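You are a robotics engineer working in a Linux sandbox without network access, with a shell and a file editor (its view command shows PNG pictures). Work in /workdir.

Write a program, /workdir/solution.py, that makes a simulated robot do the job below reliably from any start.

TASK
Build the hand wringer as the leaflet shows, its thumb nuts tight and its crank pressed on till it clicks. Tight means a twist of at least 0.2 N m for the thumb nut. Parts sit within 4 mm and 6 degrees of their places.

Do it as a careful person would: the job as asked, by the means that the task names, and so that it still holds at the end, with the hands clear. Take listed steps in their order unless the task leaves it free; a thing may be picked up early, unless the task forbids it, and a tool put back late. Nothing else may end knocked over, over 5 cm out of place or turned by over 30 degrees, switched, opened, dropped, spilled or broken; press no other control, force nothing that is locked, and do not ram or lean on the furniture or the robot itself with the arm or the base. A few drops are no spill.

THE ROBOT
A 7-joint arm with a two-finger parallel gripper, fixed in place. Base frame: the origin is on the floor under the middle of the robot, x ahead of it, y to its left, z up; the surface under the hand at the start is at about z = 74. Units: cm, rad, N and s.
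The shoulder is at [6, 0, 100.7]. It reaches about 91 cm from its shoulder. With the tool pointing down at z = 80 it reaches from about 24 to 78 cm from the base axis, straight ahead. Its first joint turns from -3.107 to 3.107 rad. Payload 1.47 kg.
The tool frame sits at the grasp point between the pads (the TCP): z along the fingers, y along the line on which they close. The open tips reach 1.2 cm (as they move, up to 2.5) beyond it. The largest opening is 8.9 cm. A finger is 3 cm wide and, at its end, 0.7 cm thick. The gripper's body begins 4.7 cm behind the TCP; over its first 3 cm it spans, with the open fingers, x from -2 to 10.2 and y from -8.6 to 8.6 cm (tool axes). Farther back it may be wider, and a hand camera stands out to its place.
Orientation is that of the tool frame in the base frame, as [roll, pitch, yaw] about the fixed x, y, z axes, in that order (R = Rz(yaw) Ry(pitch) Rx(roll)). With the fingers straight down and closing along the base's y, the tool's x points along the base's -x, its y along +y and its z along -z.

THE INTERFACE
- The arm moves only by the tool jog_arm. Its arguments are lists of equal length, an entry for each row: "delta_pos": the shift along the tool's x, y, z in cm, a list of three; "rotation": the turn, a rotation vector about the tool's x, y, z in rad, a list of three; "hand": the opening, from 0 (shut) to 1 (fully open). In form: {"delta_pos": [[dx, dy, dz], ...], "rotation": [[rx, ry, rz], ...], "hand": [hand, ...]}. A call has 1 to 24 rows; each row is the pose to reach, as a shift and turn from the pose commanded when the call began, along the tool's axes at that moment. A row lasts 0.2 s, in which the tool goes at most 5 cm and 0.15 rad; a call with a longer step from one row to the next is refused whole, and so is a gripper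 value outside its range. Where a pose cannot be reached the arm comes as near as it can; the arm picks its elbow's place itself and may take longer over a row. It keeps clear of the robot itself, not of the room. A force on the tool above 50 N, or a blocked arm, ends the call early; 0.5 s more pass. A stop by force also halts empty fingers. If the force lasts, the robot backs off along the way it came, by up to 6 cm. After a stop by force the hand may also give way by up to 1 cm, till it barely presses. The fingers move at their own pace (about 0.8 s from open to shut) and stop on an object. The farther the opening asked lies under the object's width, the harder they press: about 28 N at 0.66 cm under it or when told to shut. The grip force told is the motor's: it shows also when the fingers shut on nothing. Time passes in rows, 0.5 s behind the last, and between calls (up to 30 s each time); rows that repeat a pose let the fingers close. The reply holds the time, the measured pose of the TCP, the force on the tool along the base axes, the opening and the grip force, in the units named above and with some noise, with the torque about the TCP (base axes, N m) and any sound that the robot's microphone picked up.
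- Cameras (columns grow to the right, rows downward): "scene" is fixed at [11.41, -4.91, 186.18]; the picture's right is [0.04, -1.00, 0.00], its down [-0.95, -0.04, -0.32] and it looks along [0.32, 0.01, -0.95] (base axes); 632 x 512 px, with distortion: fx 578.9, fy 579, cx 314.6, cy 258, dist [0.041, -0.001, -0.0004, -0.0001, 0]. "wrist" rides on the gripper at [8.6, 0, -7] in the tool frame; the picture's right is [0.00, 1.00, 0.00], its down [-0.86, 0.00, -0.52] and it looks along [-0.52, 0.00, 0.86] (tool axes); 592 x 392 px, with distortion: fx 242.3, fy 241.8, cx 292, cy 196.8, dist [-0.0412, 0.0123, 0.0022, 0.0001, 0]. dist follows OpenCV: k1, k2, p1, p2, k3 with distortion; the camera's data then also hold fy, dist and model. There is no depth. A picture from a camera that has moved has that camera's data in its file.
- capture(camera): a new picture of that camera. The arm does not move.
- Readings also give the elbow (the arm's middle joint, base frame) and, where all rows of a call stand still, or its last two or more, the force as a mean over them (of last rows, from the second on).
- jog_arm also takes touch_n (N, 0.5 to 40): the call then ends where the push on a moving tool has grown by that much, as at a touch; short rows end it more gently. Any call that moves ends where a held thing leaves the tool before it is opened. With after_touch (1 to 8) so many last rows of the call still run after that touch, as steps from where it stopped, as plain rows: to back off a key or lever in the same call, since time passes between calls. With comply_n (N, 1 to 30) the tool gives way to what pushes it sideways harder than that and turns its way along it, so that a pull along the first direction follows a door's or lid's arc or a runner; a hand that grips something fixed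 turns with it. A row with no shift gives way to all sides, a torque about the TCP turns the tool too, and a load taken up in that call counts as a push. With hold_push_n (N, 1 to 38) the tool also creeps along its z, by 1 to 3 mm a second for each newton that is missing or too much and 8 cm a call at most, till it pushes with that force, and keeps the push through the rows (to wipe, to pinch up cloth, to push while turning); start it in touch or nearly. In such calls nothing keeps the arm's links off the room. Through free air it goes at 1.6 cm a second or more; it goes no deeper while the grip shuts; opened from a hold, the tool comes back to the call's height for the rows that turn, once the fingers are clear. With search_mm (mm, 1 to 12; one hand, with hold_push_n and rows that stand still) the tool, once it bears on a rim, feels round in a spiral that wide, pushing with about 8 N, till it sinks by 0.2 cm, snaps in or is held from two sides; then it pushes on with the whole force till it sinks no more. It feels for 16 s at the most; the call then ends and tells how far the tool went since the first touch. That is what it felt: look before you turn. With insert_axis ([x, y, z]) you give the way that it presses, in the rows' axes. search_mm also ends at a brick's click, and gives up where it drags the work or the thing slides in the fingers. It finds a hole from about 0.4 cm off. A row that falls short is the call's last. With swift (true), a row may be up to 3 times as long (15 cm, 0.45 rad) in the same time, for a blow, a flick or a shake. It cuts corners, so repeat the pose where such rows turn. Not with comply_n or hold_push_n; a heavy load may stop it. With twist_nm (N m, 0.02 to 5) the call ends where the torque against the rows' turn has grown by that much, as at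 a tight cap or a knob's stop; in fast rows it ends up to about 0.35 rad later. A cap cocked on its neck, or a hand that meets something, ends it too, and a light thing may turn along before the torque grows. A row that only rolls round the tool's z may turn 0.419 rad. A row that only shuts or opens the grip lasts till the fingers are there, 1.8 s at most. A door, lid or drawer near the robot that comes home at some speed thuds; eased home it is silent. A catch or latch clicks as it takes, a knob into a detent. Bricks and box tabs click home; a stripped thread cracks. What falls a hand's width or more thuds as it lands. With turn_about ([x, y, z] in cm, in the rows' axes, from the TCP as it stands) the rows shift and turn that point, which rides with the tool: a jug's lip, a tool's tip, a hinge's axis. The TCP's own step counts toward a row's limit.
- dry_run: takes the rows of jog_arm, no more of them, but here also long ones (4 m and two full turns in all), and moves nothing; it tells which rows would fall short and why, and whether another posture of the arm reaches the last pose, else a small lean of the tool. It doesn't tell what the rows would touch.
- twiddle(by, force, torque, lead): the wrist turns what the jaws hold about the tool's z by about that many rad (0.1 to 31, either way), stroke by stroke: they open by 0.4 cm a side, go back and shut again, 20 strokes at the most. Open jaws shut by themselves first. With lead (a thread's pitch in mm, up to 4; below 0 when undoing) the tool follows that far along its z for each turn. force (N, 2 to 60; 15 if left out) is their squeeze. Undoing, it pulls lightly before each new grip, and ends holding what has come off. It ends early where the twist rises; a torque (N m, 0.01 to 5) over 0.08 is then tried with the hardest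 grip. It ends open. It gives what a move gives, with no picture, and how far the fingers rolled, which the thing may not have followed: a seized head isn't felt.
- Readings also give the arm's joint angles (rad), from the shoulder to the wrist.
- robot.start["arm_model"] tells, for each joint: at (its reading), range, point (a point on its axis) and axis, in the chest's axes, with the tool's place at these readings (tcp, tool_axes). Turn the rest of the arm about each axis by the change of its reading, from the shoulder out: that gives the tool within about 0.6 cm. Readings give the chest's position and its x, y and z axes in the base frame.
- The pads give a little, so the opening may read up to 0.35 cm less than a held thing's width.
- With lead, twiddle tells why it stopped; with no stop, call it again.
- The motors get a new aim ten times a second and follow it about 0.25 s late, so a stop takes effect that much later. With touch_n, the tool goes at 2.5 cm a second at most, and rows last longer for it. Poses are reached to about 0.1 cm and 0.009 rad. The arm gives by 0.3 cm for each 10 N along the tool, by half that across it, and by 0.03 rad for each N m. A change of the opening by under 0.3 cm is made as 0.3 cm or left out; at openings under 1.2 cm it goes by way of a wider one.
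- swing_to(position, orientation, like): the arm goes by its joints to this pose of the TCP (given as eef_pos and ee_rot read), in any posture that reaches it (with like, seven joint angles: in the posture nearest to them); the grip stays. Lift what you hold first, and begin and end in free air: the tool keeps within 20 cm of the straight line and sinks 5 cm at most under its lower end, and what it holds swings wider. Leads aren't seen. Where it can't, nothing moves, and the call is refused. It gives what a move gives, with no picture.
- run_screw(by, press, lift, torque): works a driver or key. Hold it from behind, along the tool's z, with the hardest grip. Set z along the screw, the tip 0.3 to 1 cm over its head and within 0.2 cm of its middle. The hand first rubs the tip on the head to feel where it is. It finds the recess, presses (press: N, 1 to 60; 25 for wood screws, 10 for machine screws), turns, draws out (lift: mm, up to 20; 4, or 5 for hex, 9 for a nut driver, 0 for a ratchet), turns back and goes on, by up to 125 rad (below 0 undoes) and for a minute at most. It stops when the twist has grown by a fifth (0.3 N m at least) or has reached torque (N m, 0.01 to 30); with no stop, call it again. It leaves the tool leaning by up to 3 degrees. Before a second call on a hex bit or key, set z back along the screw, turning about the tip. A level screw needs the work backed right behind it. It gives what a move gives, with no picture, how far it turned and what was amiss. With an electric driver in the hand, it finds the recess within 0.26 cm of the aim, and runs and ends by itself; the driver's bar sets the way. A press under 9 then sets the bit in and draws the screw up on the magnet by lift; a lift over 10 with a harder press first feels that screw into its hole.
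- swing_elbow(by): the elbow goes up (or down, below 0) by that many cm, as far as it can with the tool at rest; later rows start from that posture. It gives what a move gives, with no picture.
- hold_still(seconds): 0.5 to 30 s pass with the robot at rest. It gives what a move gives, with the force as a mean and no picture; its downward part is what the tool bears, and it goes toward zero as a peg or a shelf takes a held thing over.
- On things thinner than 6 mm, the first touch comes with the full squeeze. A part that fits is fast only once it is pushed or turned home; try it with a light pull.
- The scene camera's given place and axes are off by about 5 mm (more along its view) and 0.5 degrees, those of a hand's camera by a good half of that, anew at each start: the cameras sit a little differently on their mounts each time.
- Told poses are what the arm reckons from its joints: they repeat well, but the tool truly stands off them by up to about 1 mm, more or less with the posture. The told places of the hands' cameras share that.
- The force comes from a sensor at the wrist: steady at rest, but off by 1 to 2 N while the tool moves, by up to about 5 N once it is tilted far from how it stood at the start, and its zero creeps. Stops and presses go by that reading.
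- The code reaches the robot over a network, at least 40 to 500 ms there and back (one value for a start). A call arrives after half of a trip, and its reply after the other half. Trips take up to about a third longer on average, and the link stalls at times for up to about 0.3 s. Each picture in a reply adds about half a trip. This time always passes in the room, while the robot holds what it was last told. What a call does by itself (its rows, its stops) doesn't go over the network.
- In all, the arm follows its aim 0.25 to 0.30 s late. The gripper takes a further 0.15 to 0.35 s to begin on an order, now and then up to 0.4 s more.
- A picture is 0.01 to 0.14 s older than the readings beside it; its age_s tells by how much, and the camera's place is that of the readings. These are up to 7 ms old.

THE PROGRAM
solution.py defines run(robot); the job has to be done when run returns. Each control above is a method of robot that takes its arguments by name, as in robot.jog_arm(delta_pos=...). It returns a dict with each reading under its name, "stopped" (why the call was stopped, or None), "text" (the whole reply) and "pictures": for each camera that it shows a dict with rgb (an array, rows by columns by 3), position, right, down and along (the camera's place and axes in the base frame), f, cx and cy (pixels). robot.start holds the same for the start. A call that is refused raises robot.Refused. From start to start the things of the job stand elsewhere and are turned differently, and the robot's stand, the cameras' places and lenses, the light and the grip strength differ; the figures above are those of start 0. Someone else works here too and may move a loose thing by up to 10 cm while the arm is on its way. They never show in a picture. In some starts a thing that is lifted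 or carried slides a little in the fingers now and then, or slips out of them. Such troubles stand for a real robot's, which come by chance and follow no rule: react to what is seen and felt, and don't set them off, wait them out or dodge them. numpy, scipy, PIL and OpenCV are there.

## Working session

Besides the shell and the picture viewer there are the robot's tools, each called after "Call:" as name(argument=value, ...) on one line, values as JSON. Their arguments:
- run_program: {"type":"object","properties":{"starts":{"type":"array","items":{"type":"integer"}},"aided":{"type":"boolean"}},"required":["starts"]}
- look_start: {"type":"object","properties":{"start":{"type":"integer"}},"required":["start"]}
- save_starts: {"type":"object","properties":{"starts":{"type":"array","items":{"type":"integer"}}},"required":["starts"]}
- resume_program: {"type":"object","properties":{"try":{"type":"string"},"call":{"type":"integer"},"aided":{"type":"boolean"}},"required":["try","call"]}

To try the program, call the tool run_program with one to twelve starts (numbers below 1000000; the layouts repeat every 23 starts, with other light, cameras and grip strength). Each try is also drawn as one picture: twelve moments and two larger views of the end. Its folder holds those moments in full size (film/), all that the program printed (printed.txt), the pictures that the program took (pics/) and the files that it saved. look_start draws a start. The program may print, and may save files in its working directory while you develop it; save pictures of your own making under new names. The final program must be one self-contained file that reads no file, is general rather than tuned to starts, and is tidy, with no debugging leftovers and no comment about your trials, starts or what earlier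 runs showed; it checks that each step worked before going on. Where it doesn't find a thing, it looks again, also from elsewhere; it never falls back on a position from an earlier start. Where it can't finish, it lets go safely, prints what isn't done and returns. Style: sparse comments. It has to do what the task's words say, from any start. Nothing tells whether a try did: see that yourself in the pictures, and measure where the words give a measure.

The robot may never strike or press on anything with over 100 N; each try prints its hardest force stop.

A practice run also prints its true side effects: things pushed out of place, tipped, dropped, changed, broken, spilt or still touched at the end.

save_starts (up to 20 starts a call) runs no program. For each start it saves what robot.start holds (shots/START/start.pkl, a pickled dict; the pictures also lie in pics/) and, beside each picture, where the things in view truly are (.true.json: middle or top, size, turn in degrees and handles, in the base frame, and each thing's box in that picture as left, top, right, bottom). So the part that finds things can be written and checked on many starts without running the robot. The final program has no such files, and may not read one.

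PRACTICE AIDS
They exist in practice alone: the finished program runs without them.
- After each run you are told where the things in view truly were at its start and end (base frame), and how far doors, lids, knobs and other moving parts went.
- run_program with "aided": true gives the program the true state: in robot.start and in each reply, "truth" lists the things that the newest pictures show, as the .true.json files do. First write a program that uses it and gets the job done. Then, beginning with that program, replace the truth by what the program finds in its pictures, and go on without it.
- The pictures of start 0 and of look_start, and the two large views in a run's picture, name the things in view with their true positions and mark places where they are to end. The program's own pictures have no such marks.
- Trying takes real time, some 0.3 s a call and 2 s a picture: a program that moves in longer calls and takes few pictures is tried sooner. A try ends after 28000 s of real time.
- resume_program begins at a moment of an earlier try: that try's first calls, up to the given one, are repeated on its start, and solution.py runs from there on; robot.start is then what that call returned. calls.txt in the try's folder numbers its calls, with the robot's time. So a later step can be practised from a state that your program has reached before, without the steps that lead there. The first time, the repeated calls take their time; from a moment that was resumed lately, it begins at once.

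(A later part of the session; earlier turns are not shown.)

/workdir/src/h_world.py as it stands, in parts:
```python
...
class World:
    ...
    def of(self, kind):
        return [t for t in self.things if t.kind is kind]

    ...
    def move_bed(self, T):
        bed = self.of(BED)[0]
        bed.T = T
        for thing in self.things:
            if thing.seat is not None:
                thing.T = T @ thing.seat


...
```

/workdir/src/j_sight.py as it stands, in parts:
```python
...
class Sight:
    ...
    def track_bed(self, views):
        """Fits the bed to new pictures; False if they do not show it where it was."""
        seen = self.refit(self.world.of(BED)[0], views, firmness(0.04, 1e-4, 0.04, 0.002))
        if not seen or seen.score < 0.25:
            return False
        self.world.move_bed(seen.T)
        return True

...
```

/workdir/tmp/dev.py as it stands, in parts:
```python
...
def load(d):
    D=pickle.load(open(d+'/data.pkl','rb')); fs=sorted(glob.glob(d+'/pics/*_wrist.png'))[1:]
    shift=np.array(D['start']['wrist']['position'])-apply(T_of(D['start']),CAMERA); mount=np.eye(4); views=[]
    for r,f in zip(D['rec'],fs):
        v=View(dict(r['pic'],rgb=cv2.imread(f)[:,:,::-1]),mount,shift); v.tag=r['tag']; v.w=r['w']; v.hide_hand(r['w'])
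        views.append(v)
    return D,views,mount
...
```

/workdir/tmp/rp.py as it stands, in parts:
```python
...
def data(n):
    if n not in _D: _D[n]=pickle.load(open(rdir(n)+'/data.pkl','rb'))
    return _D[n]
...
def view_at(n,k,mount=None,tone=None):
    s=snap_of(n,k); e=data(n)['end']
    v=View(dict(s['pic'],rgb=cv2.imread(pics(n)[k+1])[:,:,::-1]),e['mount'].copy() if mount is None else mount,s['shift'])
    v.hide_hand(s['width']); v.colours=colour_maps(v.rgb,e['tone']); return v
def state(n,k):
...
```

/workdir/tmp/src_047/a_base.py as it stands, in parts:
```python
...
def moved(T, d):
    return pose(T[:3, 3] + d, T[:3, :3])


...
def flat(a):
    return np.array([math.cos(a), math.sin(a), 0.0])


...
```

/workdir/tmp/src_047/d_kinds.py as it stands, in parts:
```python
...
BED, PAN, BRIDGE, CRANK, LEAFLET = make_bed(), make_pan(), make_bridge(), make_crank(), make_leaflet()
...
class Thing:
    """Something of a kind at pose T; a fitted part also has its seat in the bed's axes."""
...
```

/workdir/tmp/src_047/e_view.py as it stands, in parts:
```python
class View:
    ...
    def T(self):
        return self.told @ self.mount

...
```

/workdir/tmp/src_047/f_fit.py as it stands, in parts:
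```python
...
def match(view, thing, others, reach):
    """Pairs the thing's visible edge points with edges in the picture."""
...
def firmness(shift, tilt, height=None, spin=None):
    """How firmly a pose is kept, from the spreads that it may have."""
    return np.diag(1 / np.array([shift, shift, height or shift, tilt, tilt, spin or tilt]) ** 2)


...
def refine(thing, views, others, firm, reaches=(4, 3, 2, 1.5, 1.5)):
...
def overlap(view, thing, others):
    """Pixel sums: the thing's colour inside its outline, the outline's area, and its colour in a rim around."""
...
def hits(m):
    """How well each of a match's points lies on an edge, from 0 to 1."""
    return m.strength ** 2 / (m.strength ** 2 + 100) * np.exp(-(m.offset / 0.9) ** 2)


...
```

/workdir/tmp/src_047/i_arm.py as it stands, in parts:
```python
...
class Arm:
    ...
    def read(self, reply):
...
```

```bash
cd /workdir && sed -n 2235,2387p solution.py
```

```text
                    break
            left, push = (arm.T - T)[2, 3], 6
            drift += (arm.T - arm.aim)[:3, 3] * [1, 1, 0]
            if left < drop + (0.15 if kind is BRIDGE and tries < 3 else 0.35) or np.linalg.norm(drift) > 0.5:
                break
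        # A part that is well onto its rods may be left to fall the last bit.
        return left < drop + 0.35 or (kind in THREADED and left < min(drop + 0.9, meet - 1.6))

    def wiggle(self, centre, depth):
        """Lets a part that has caught on an edge sink by `depth` while it is moved to and fro in all directions."""
        arm, middle, poses = self.arm, pose(centre), []
        for i in range(46):
            shift = 0.25 * math.sin(0.7 * i) * flat(0.27 * i) + UP * (0.05 - (depth + 0.05) * i / 45)
            poses.append(middle @ pose(shift, rz(0.008 * math.sin(0.42 * i))) @ inv(middle) @ arm.T)
        arm.rows(poses)

    def start_thread(self, T, seat, _):
        """Sets the held nut on its rod's tip and gives it a quarter turn; True if it then stands a light pull."""
        arm, meet = self.arm, ROD_TOP - seat[2, 3]
        axis = pose((T @ inv(arm.grasp))[:3, 3])
        if not arm.line(moved(T, UP * (meet + 0.4)), rest=3, touch_n=5):
            return False
        idle = arm.force[2]
        if arm.line(moved(T, UP * (meet - 0.6)), step=0.06, touch_n=3):
            return False
        arm.rows([axis @ pose(-UP * LEAD * a, rz(-a)) @ inv(axis) @ arm.aim for a in np.arange(0.1, 1.55, 0.1)])
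        for _ in range(6):
            arm.line(moved(arm.aim, 0.1 * UP), rest=3)
            if arm.force[2] < idle - 2:
                return True
        return False

    def screw_down(self, nut, turned=0.0, reached=True):
        """Runs a started nut down to its seat, till it is both felt to be tight and seen to be down."""
        arm = self.arm
        for tries in range(4):
            if (tries or not reached) and not self.reach_nut(nut, turned):
                self.let_be(nut)
                continue
            tight, turned = self.tighten(nut, turned)
            early = tight and turned < 0.7 * RUN_DOWN and tries < 2
            if early:
                arm.twiddle(-3, torque=3 * TIGHT, lead=-PITCH)
                turned -= abs(arm.reply["fingers rolled"])
            self.let_be(nut)
            seen = self.sight.check_seat(nut)
            if early:
                self.settle_bridge()
            elif tight and (not seen or (seen.T - nut.T)[2, 3] < 0.5):
                return
            elif not seen:
                raise Lost(nut)
        raise Failure("a thumb nut does not come tight")

    def over(self, nut, turned):
        """The upright tool pose for turning a nut that has been run down by this angle."""
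        left = LEAD * max(0.0, RUN_DOWN - turned)
        facing = heading(-(nut.T @ self.holds[nut].grasp)[:3, 0])
        return pose(nut.T[:3, 3] + UP * (left + 0.7 + tip(2.6)), downward(facing))

    def reach_nut(self, nut, turned):
        """Brings the open fingers round a nut that is on its rod; False if they do not get there."""
        self.arm.grip(self.holds[nut].opening)
        if not any(self.arm.get_to(moved(self.over(nut, turned), rise * UP)) for rise in (3.0, 1.3)):
            return False
        self.sight.track_bed([self.sight.snap()])
        return self.arm.line(self.over(nut, turned), step=0.4, touch_n=5)

    def let_be(self, thing):
        """Opens the fingers from a fitted part and lifts them clear."""
        self.arm.grip(self.holds[thing].opening)
        self.arm.line(moved(self.arm.aim, 6 * UP), step=2.0)

    def tighten(self, nut, turned):
        """Turns on the nut between the fingers; gives whether the twist rose to TIGHT, and the angle reached."""
        arm = self.arm
        arm.line(self.over(nut, turned))
        for _ in range(4):
            arm.twiddle(31, torque=TIGHT, lead=PITCH)
            turned += arm.reply["fingers rolled"]
            if "rose to the torque" in arm.stopped or "nothing" in arm.stopped:
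                break
            arm.line(moved(arm.aim, UP * (self.over(nut, turned) - arm.aim)[2, 3]), rest=1, touch_n=5)
        return "rose to the torque" in arm.stopped, turned

    def settle_bridge(self):
        """Takes the bridge by its rib and works it down, in case it has caught on a rod's shoulder."""
        arm, bridge = self.arm, self.world.fitted(BRIDGE)[0]
        T = moved(bridge.T @ self.holds[bridge].grasp, 0.3 * UP)
        arm.grip(self.holds[bridge].opening)
        if arm.get_to(moved(T, 6 * UP)) and arm.line(T, step=0.5, touch_n=5):
            arm.grip(0)
            for _ in range(2):
                self.wiggle(bridge.middle, 0.3)
        self.let_be(bridge)

    def check_nuts(self):
        """Tries all the nuts once more, since each may have been eased by the next."""
        for nut in sorted(self.world.fitted(NUT), key=lambda nut: nut.seat[0, 3]):
            if not (self.reach_nut(nut, RUN_DOWN) and self.tighten(nut, RUN_DOWN)[0]):
                print("A thumb nut was not found tight when it was tried again.")
            self.let_be(nut)

    def press_on(self, T, *_):
        """Pushes the held crank onto the stub, feeling for it if need be; True at the click."""
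        arm, out = self.arm, self.bed.T[:3, 0]
        arm.line(moved(T, 1.6 * out), rest=2)
        idle = arm.force @ out
        arm.line(T, step=0.08, touch_n=3)
        if not arm.clicked and (arm.T - T)[:3, 3] @ out > 0.4:
            arm.rows([arm.aim] * 3, hold_push_n=14, search_mm=5, insert_axis=(-out @ arm.aim[:3, :3]).tolist())
        while not arm.clicked and arm.force @ out - idle < 20 and (arm.aim - T)[:3, 3] @ out > -1.8:
            if not arm.line(moved(arm.aim, -0.2 * out), rest=3):
                break
        clicked = arm.clicked
        arm.line(moved(arm.T, 0.03 * out))
        return clicked

    def hang(self, crank):
        """Closes the fingers on the crank's handle, which shows that it is on and makes it hang straight."""
        arm, T = self.arm, self.planner.handle_grip(crank)
        arm.grip(7.3)
        if T is None or not arm.get_to(moved(T, 8 * UP)):
            return
        if arm.line(T, step=0.5, touch_n=4):
            arm.grip(0)
        felt = arm.width > 1.0
        arm.grip(max(3.5, arm.opening))
        arm.line(moved(T, 8 * UP), step=1.0)
        if not felt:
            raise Lost(crank)

    def leave(self):
        """Lets go of whatever is still held and lifts the hand clear."""
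        arm = self.arm
        with contextlib.suppress(Trouble):
            if arm.load:
                self.lay_aside()
        with contextlib.suppress(Trouble):
            if arm.load:
                arm.line(moved(arm.aim, UP * (TABLE - arm.aim[2, 3])), step=0.5, touch_n=4)
        arm.release(max(arm.opening, arm.width + 1.4 * (arm.opening == 0)))
        G, _ = arm.gate(arm.aim, TABLE + ROD_TOP + 12)
        arm.line(moved(arm.aim, 8 * UP) if G is None else G)


def run(robot):
    job = Job(robot)
    try:
        job.build()
    except (Trouble, Failure, robot.Refused) as why:
        print(f"Not done ({why}): " + ", ".join(kind.name for kind, _ in job.world.todo))
    job.leave()
```

```bash
cd /workdir && export OMP_NUM_THREADS=1 OPENBLAS_NUM_THREADS=1 && cat > tmp/stand2.py <<'EOF'
exec(open('/workdir/tmp/rp.py').read())
rng=np.random.default_rng(int(sys.argv[1]))
def glimpse(view, world):
    bed=world.of(BED)[0]; others=[t for t in world.things if t is not bed]
    g=Thing(BED,bed.T); refine(g,[view],others,firmness(0.04,1e-4,0.04,0.002))
    m=match(view,g,others,1.5)
    if not m: return 0,0
    s=overlap(view,g,others)
    return hits(m).mean(), s[0]/(s[1]+1)
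out=[]
for folder in sorted(glob.glob('/workdir/runs/047_*'))[int(sys.argv[1])::2]:
    n=os.path.basename(folder)
    if not os.path.exists(folder+'/data.pkl'): continue
    last=None
    for s in data(n)['snaps']:
        if s['by']!='line_up': continue
        k=s['n']; j=state(n,k); w=j.world; bed=w.of(BED)[0]
        key=(s['todo'])
        if key==last: continue
        last=key
        v=view_at(n,k)
        T0=bed.T.copy()
        if j.sight.track_bed([v]): continue
        base=glimpse(v,w); sh=[]
        for i in range(10):
            d=rng.uniform(1,10)*flat(rng.uniform(0,6.28))
            w.move_bed(moved(T0,d)); sh.append(glimpse(v,w))
        sh=np.array(sh)
        out.append((n,k,j.arm.load.kind.name,base,sh))
        print(n[9:],k,j.arm.load.kind.name[:8],'hit %.2f col %.2f'%base,'moved',np.sort(sh[:,0])[::-1][:4].round(2),'prod %.2f'%(base[0]*base[1]**.5),np.sort(sh[:,0]*sh[:,1]**.5)[::-1][:3].round(2),flush=True)
pickle.dump(out,open('/workdir/tmp/gl%s.pkl'%sys.argv[1],'wb'))
EOF
(python tmp/stand2.py 0 > tmp/st0.txt 2>&1 & python tmp/stand2.py 1 > tmp/st1.txt 2>&1; wait); cat tmp/st0.txt tmp/st1.txt; python - <<'EOF'
import pickle,numpy as np
o=pickle.load(open('/workdir/tmp/gl0.pkl','rb'))+pickle.load(open('/workdir/tmp/gl1.pkl','rb'))
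b=np.array([x[3] for x in o]); s=np.vstack([x[4] for x in o])
for t in (.35,.4,.45,.5,.55): print(t,'hit: kept %.2f false %.3f'%((b[:,0]>t).mean(),(s[:,0]>t).mean()),' prod: kept %.2f false %.3f'%((b[:,0]*b[:,1]**.5>t).mean(),(s[:,0]*s[:,1]**.5>t).mean()))
EOF
```

```text
460004 95 bridge hit 0.92 col 0.82 moved [0.1  0.06 0.05 0.05] prod 0.83 [0.09 0.03 0.03]
460004 103 thumb nu hit 0.81 col 0.89 moved [0.55 0.3  0.3  0.27] prod 0.77 [0.44 0.18 0.17]
460004 117 thumb nu hit 0.92 col 0.87 moved [0.25 0.22 0.15 0.13] prod 0.85 [0.16 0.12 0.08]
460004 125 thumb nu hit 0.46 col 0.93 moved [0.38 0.29 0.26 0.23] prod 0.45 [0.33 0.23 0.19]
460004 137 crank hit 0.45 col 0.82 moved [0.22 0.08 0.05 0.05] prod 0.40 [0.04 0.03 0.03]
920000 17 drip pan hit 0.95 col 0.94 moved [0.15 0.08 0.08 0.08] prod 0.92 [0.14 0.05 0.04]
920000 37 drive ro hit 0.80 col 0.42 moved [0.17 0.13 0.12 0.1 ] prod 0.52 [0.09 0.03 0.01]
920000 114 spring hit 0.63 col 0.00 moved [0.34 0.27 0.25 0.19] prod 0.00 [0.02 0.01 0.  ]
920000 146 thumb nu hit 0.68 col 0.86 moved [0.29 0.29 0.27 0.21] prod 0.63 [0.14 0.09 0.07]
920000 170 crank hit 0.81 col 0.95 moved [0.16 0.12 0.12 0.11] prod 0.79 [0.1  0.08 0.07]
920002 17 drip pan hit 0.94 col 0.94 moved [0.18 0.16 0.15 0.13] prod 0.91 [0.17 0.14 0.12]
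920002 37 drive ro hit 0.83 col 0.99 moved [0.36 0.24 0.17 0.14] prod 0.83 [0.04 0.02 0.02]
920002 75 spring hit 0.63 col 0.66 moved [0.53 0.43 0.39 0.33] prod 0.51 [0.33 0.33 0.28]
920002 142 crank hit 0.84 col 0.85 moved [0.27 0.26 0.22 0.21] prod 0.77 [0.19 0.16 0.13]
920005 17 drip pan hit 0.91 col 0.87 moved [0.2  0.15 0.13 0.11] prod 0.85 [0.1  0.08 0.06]
920005 37 drive ro hit 0.59 col 0.00 moved [0.1  0.09 0.09 0.07] prod 0.00 [0.01 0.01 0.  ]
920005 57 idle rol hit 0.60 col 0.32 moved [0.45 0.09 0.09 0.08] prod 0.34 [0.24 0.03 0.02]
920005 140 crank hit 0.82 col 0.92 moved [0.17 0.17 0.13 0.11] prod 0.79 [0.17 0.13 0.11]
920007 17 drip pan hit 0.79 col 0.51 moved [0.45 0.31 0.21 0.14] prod 0.56 [0.2  0.11 0.08]
920007 37 drive ro hit 0.61 col 0.00 moved [0.15 0.12 0.11 0.11] prod 0.00 [0.01 0.   0.  ]
920009 129 crank hit 0.82 col 0.97 moved [0.76 0.2  0.16 0.15] prod 0.80 [0.74 0.14 0.11]
460011 17 drip pan hit 0.89 col 0.99 moved [0.25 0.15 0.11 0.1 ] prod 0.89 [0.14 0.1  0.07]
460011 104 bridge hit 0.92 col 0.89 moved [0.35 0.34 0.09 0.08] prod 0.87 [0.3  0.26 0.06]
460011 112 thumb nu hit 0.63 col 0.76 moved [0.4  0.27 0.25 0.23] prod 0.55 [0.16 0.11 0.11]
460011 146 thumb nu hit 0.69 col 0.91 moved [0.43 0.24 0.21 0.2 ] prod 0.66 [0.3  0.18 0.12]
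460011 158 crank hit 0.58 col 0.92 moved [0.27 0.21 0.11 0.1 ] prod 0.55 [0.27 0.12 0.11]
920001 19 drip pan hit 0.95 col 0.93 moved [0.37 0.14 0.12 0.08] prod 0.92 [0.36 0.07 0.06]
920001 39 drive ro hit 0.80 col 0.72 moved [0.54 0.53 0.16 0.13] prod 0.68 [0.45 0.07 0.06]
920001 103 bridge hit 0.97 col 0.99 moved [0.56 0.15 0.14 0.13] prod 0.96 [0.45 0.12 0.11]
920001 141 crank hit 0.71 col 0.84 moved [0.24 0.19 0.16 0.11] prod 0.65 [0.24 0.1  0.09]
920003 17 drip pan hit 0.91 col 0.94 moved [0.25 0.17 0.15 0.09] prod 0.88 [0.23 0.17 0.14]
920003 37 drive ro hit 0.74 col 0.62 moved [0.19 0.16 0.13 0.12] prod 0.58 [0.09 0.02 0.01]
920003 150 crank hit 0.73 col 0.84 moved [0.36 0.27 0.17 0.14] prod 0.67 [0.35 0.16 0.16]
920006 118 thumb nu hit 0.73 col 0.94 moved [0.76 0.58 0.48 0.37] prod 0.71 [0.73 0.49 0.31]
920006 126 thumb nu hit 0.80 col 0.69 moved [0.72 0.43 0.38 0.31] prod 0.67 [0.65 0.23 0.22]
920006 145 crank hit 0.51 col 0.92 moved [0.35 0.22 0.2  0.18] prod 0.49 [0.19 0.17 0.16]
920008 17 drip pan hit 0.97 col 0.91 moved [0.87 0.18 0.14 0.11] prod 0.92 [0.14 0.1  0.1 ]
920008 66 wooden b hit 0.95 col 0.99 moved [0.33 0.32 0.32 0.26] prod 0.95 [0.31 0.3  0.21]
920008 139 thumb nu hit 0.72 col 0.79 moved [0.32 0.29 0.23 0.15] prod 0.64 [0.27 0.13 0.12]
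920008 147 thumb nu hit 0.88 col 0.95 moved [0.31 0.23 0.23 0.19] prod 0.86 [0.25 0.16 0.16]
920008 172 thumb nu hit 0.85 col 0.90 moved [0.41 0.32 0.27 0.26] prod 0.81 [0.26 0.23 0.07]
920008 219 crank hit 0.95 col 0.85 moved [0.18 0.11 0.1  0.06] prod 0.88 [0.07 0.05 0.04]
920010 17 drip pan hit 0.97 col 0.91 moved [0.25 0.22 0.18 0.15] prod 0.92 [0.24 0.21 0.1 ]
920010 37 drive ro hit 0.89 col 0.50 moved [0.32 0.14 0.13 0.11] prod 0.63 [0.2  0.07 0.05]
920010 135 crank hit 0.82 col 0.96 moved [0.42 0.23 0.22 0.18] prod 0.81 [0.33 0.22 0.06]
0.35 hit: kept 1.00 false 0.058  prod: kept 0.91 false 0.018
0.4 hit: kept 1.00 false 0.040  prod: kept 0.91 false 0.016
0.45 hit: kept 0.98 false 0.027  prod: kept 0.87 false 0.011
0.5 hit: kept 0.96 false 0.022  prod: kept 0.84 false 0.007
0.55 hit: kept 0.93 false 0.016  prod: kept 0.80 false 0.007
```

```bash
cd /workdir && md5sum solution.py tmp/final_048.py && cat src/*.py | md5sum
```

```text
a0208769b4389fbc844d2030d852430c  solution.py
a0208769b4389fbc844d2030d852430c  tmp/final_048.py
a0208769b4389fbc844d2030d852430c  -
```

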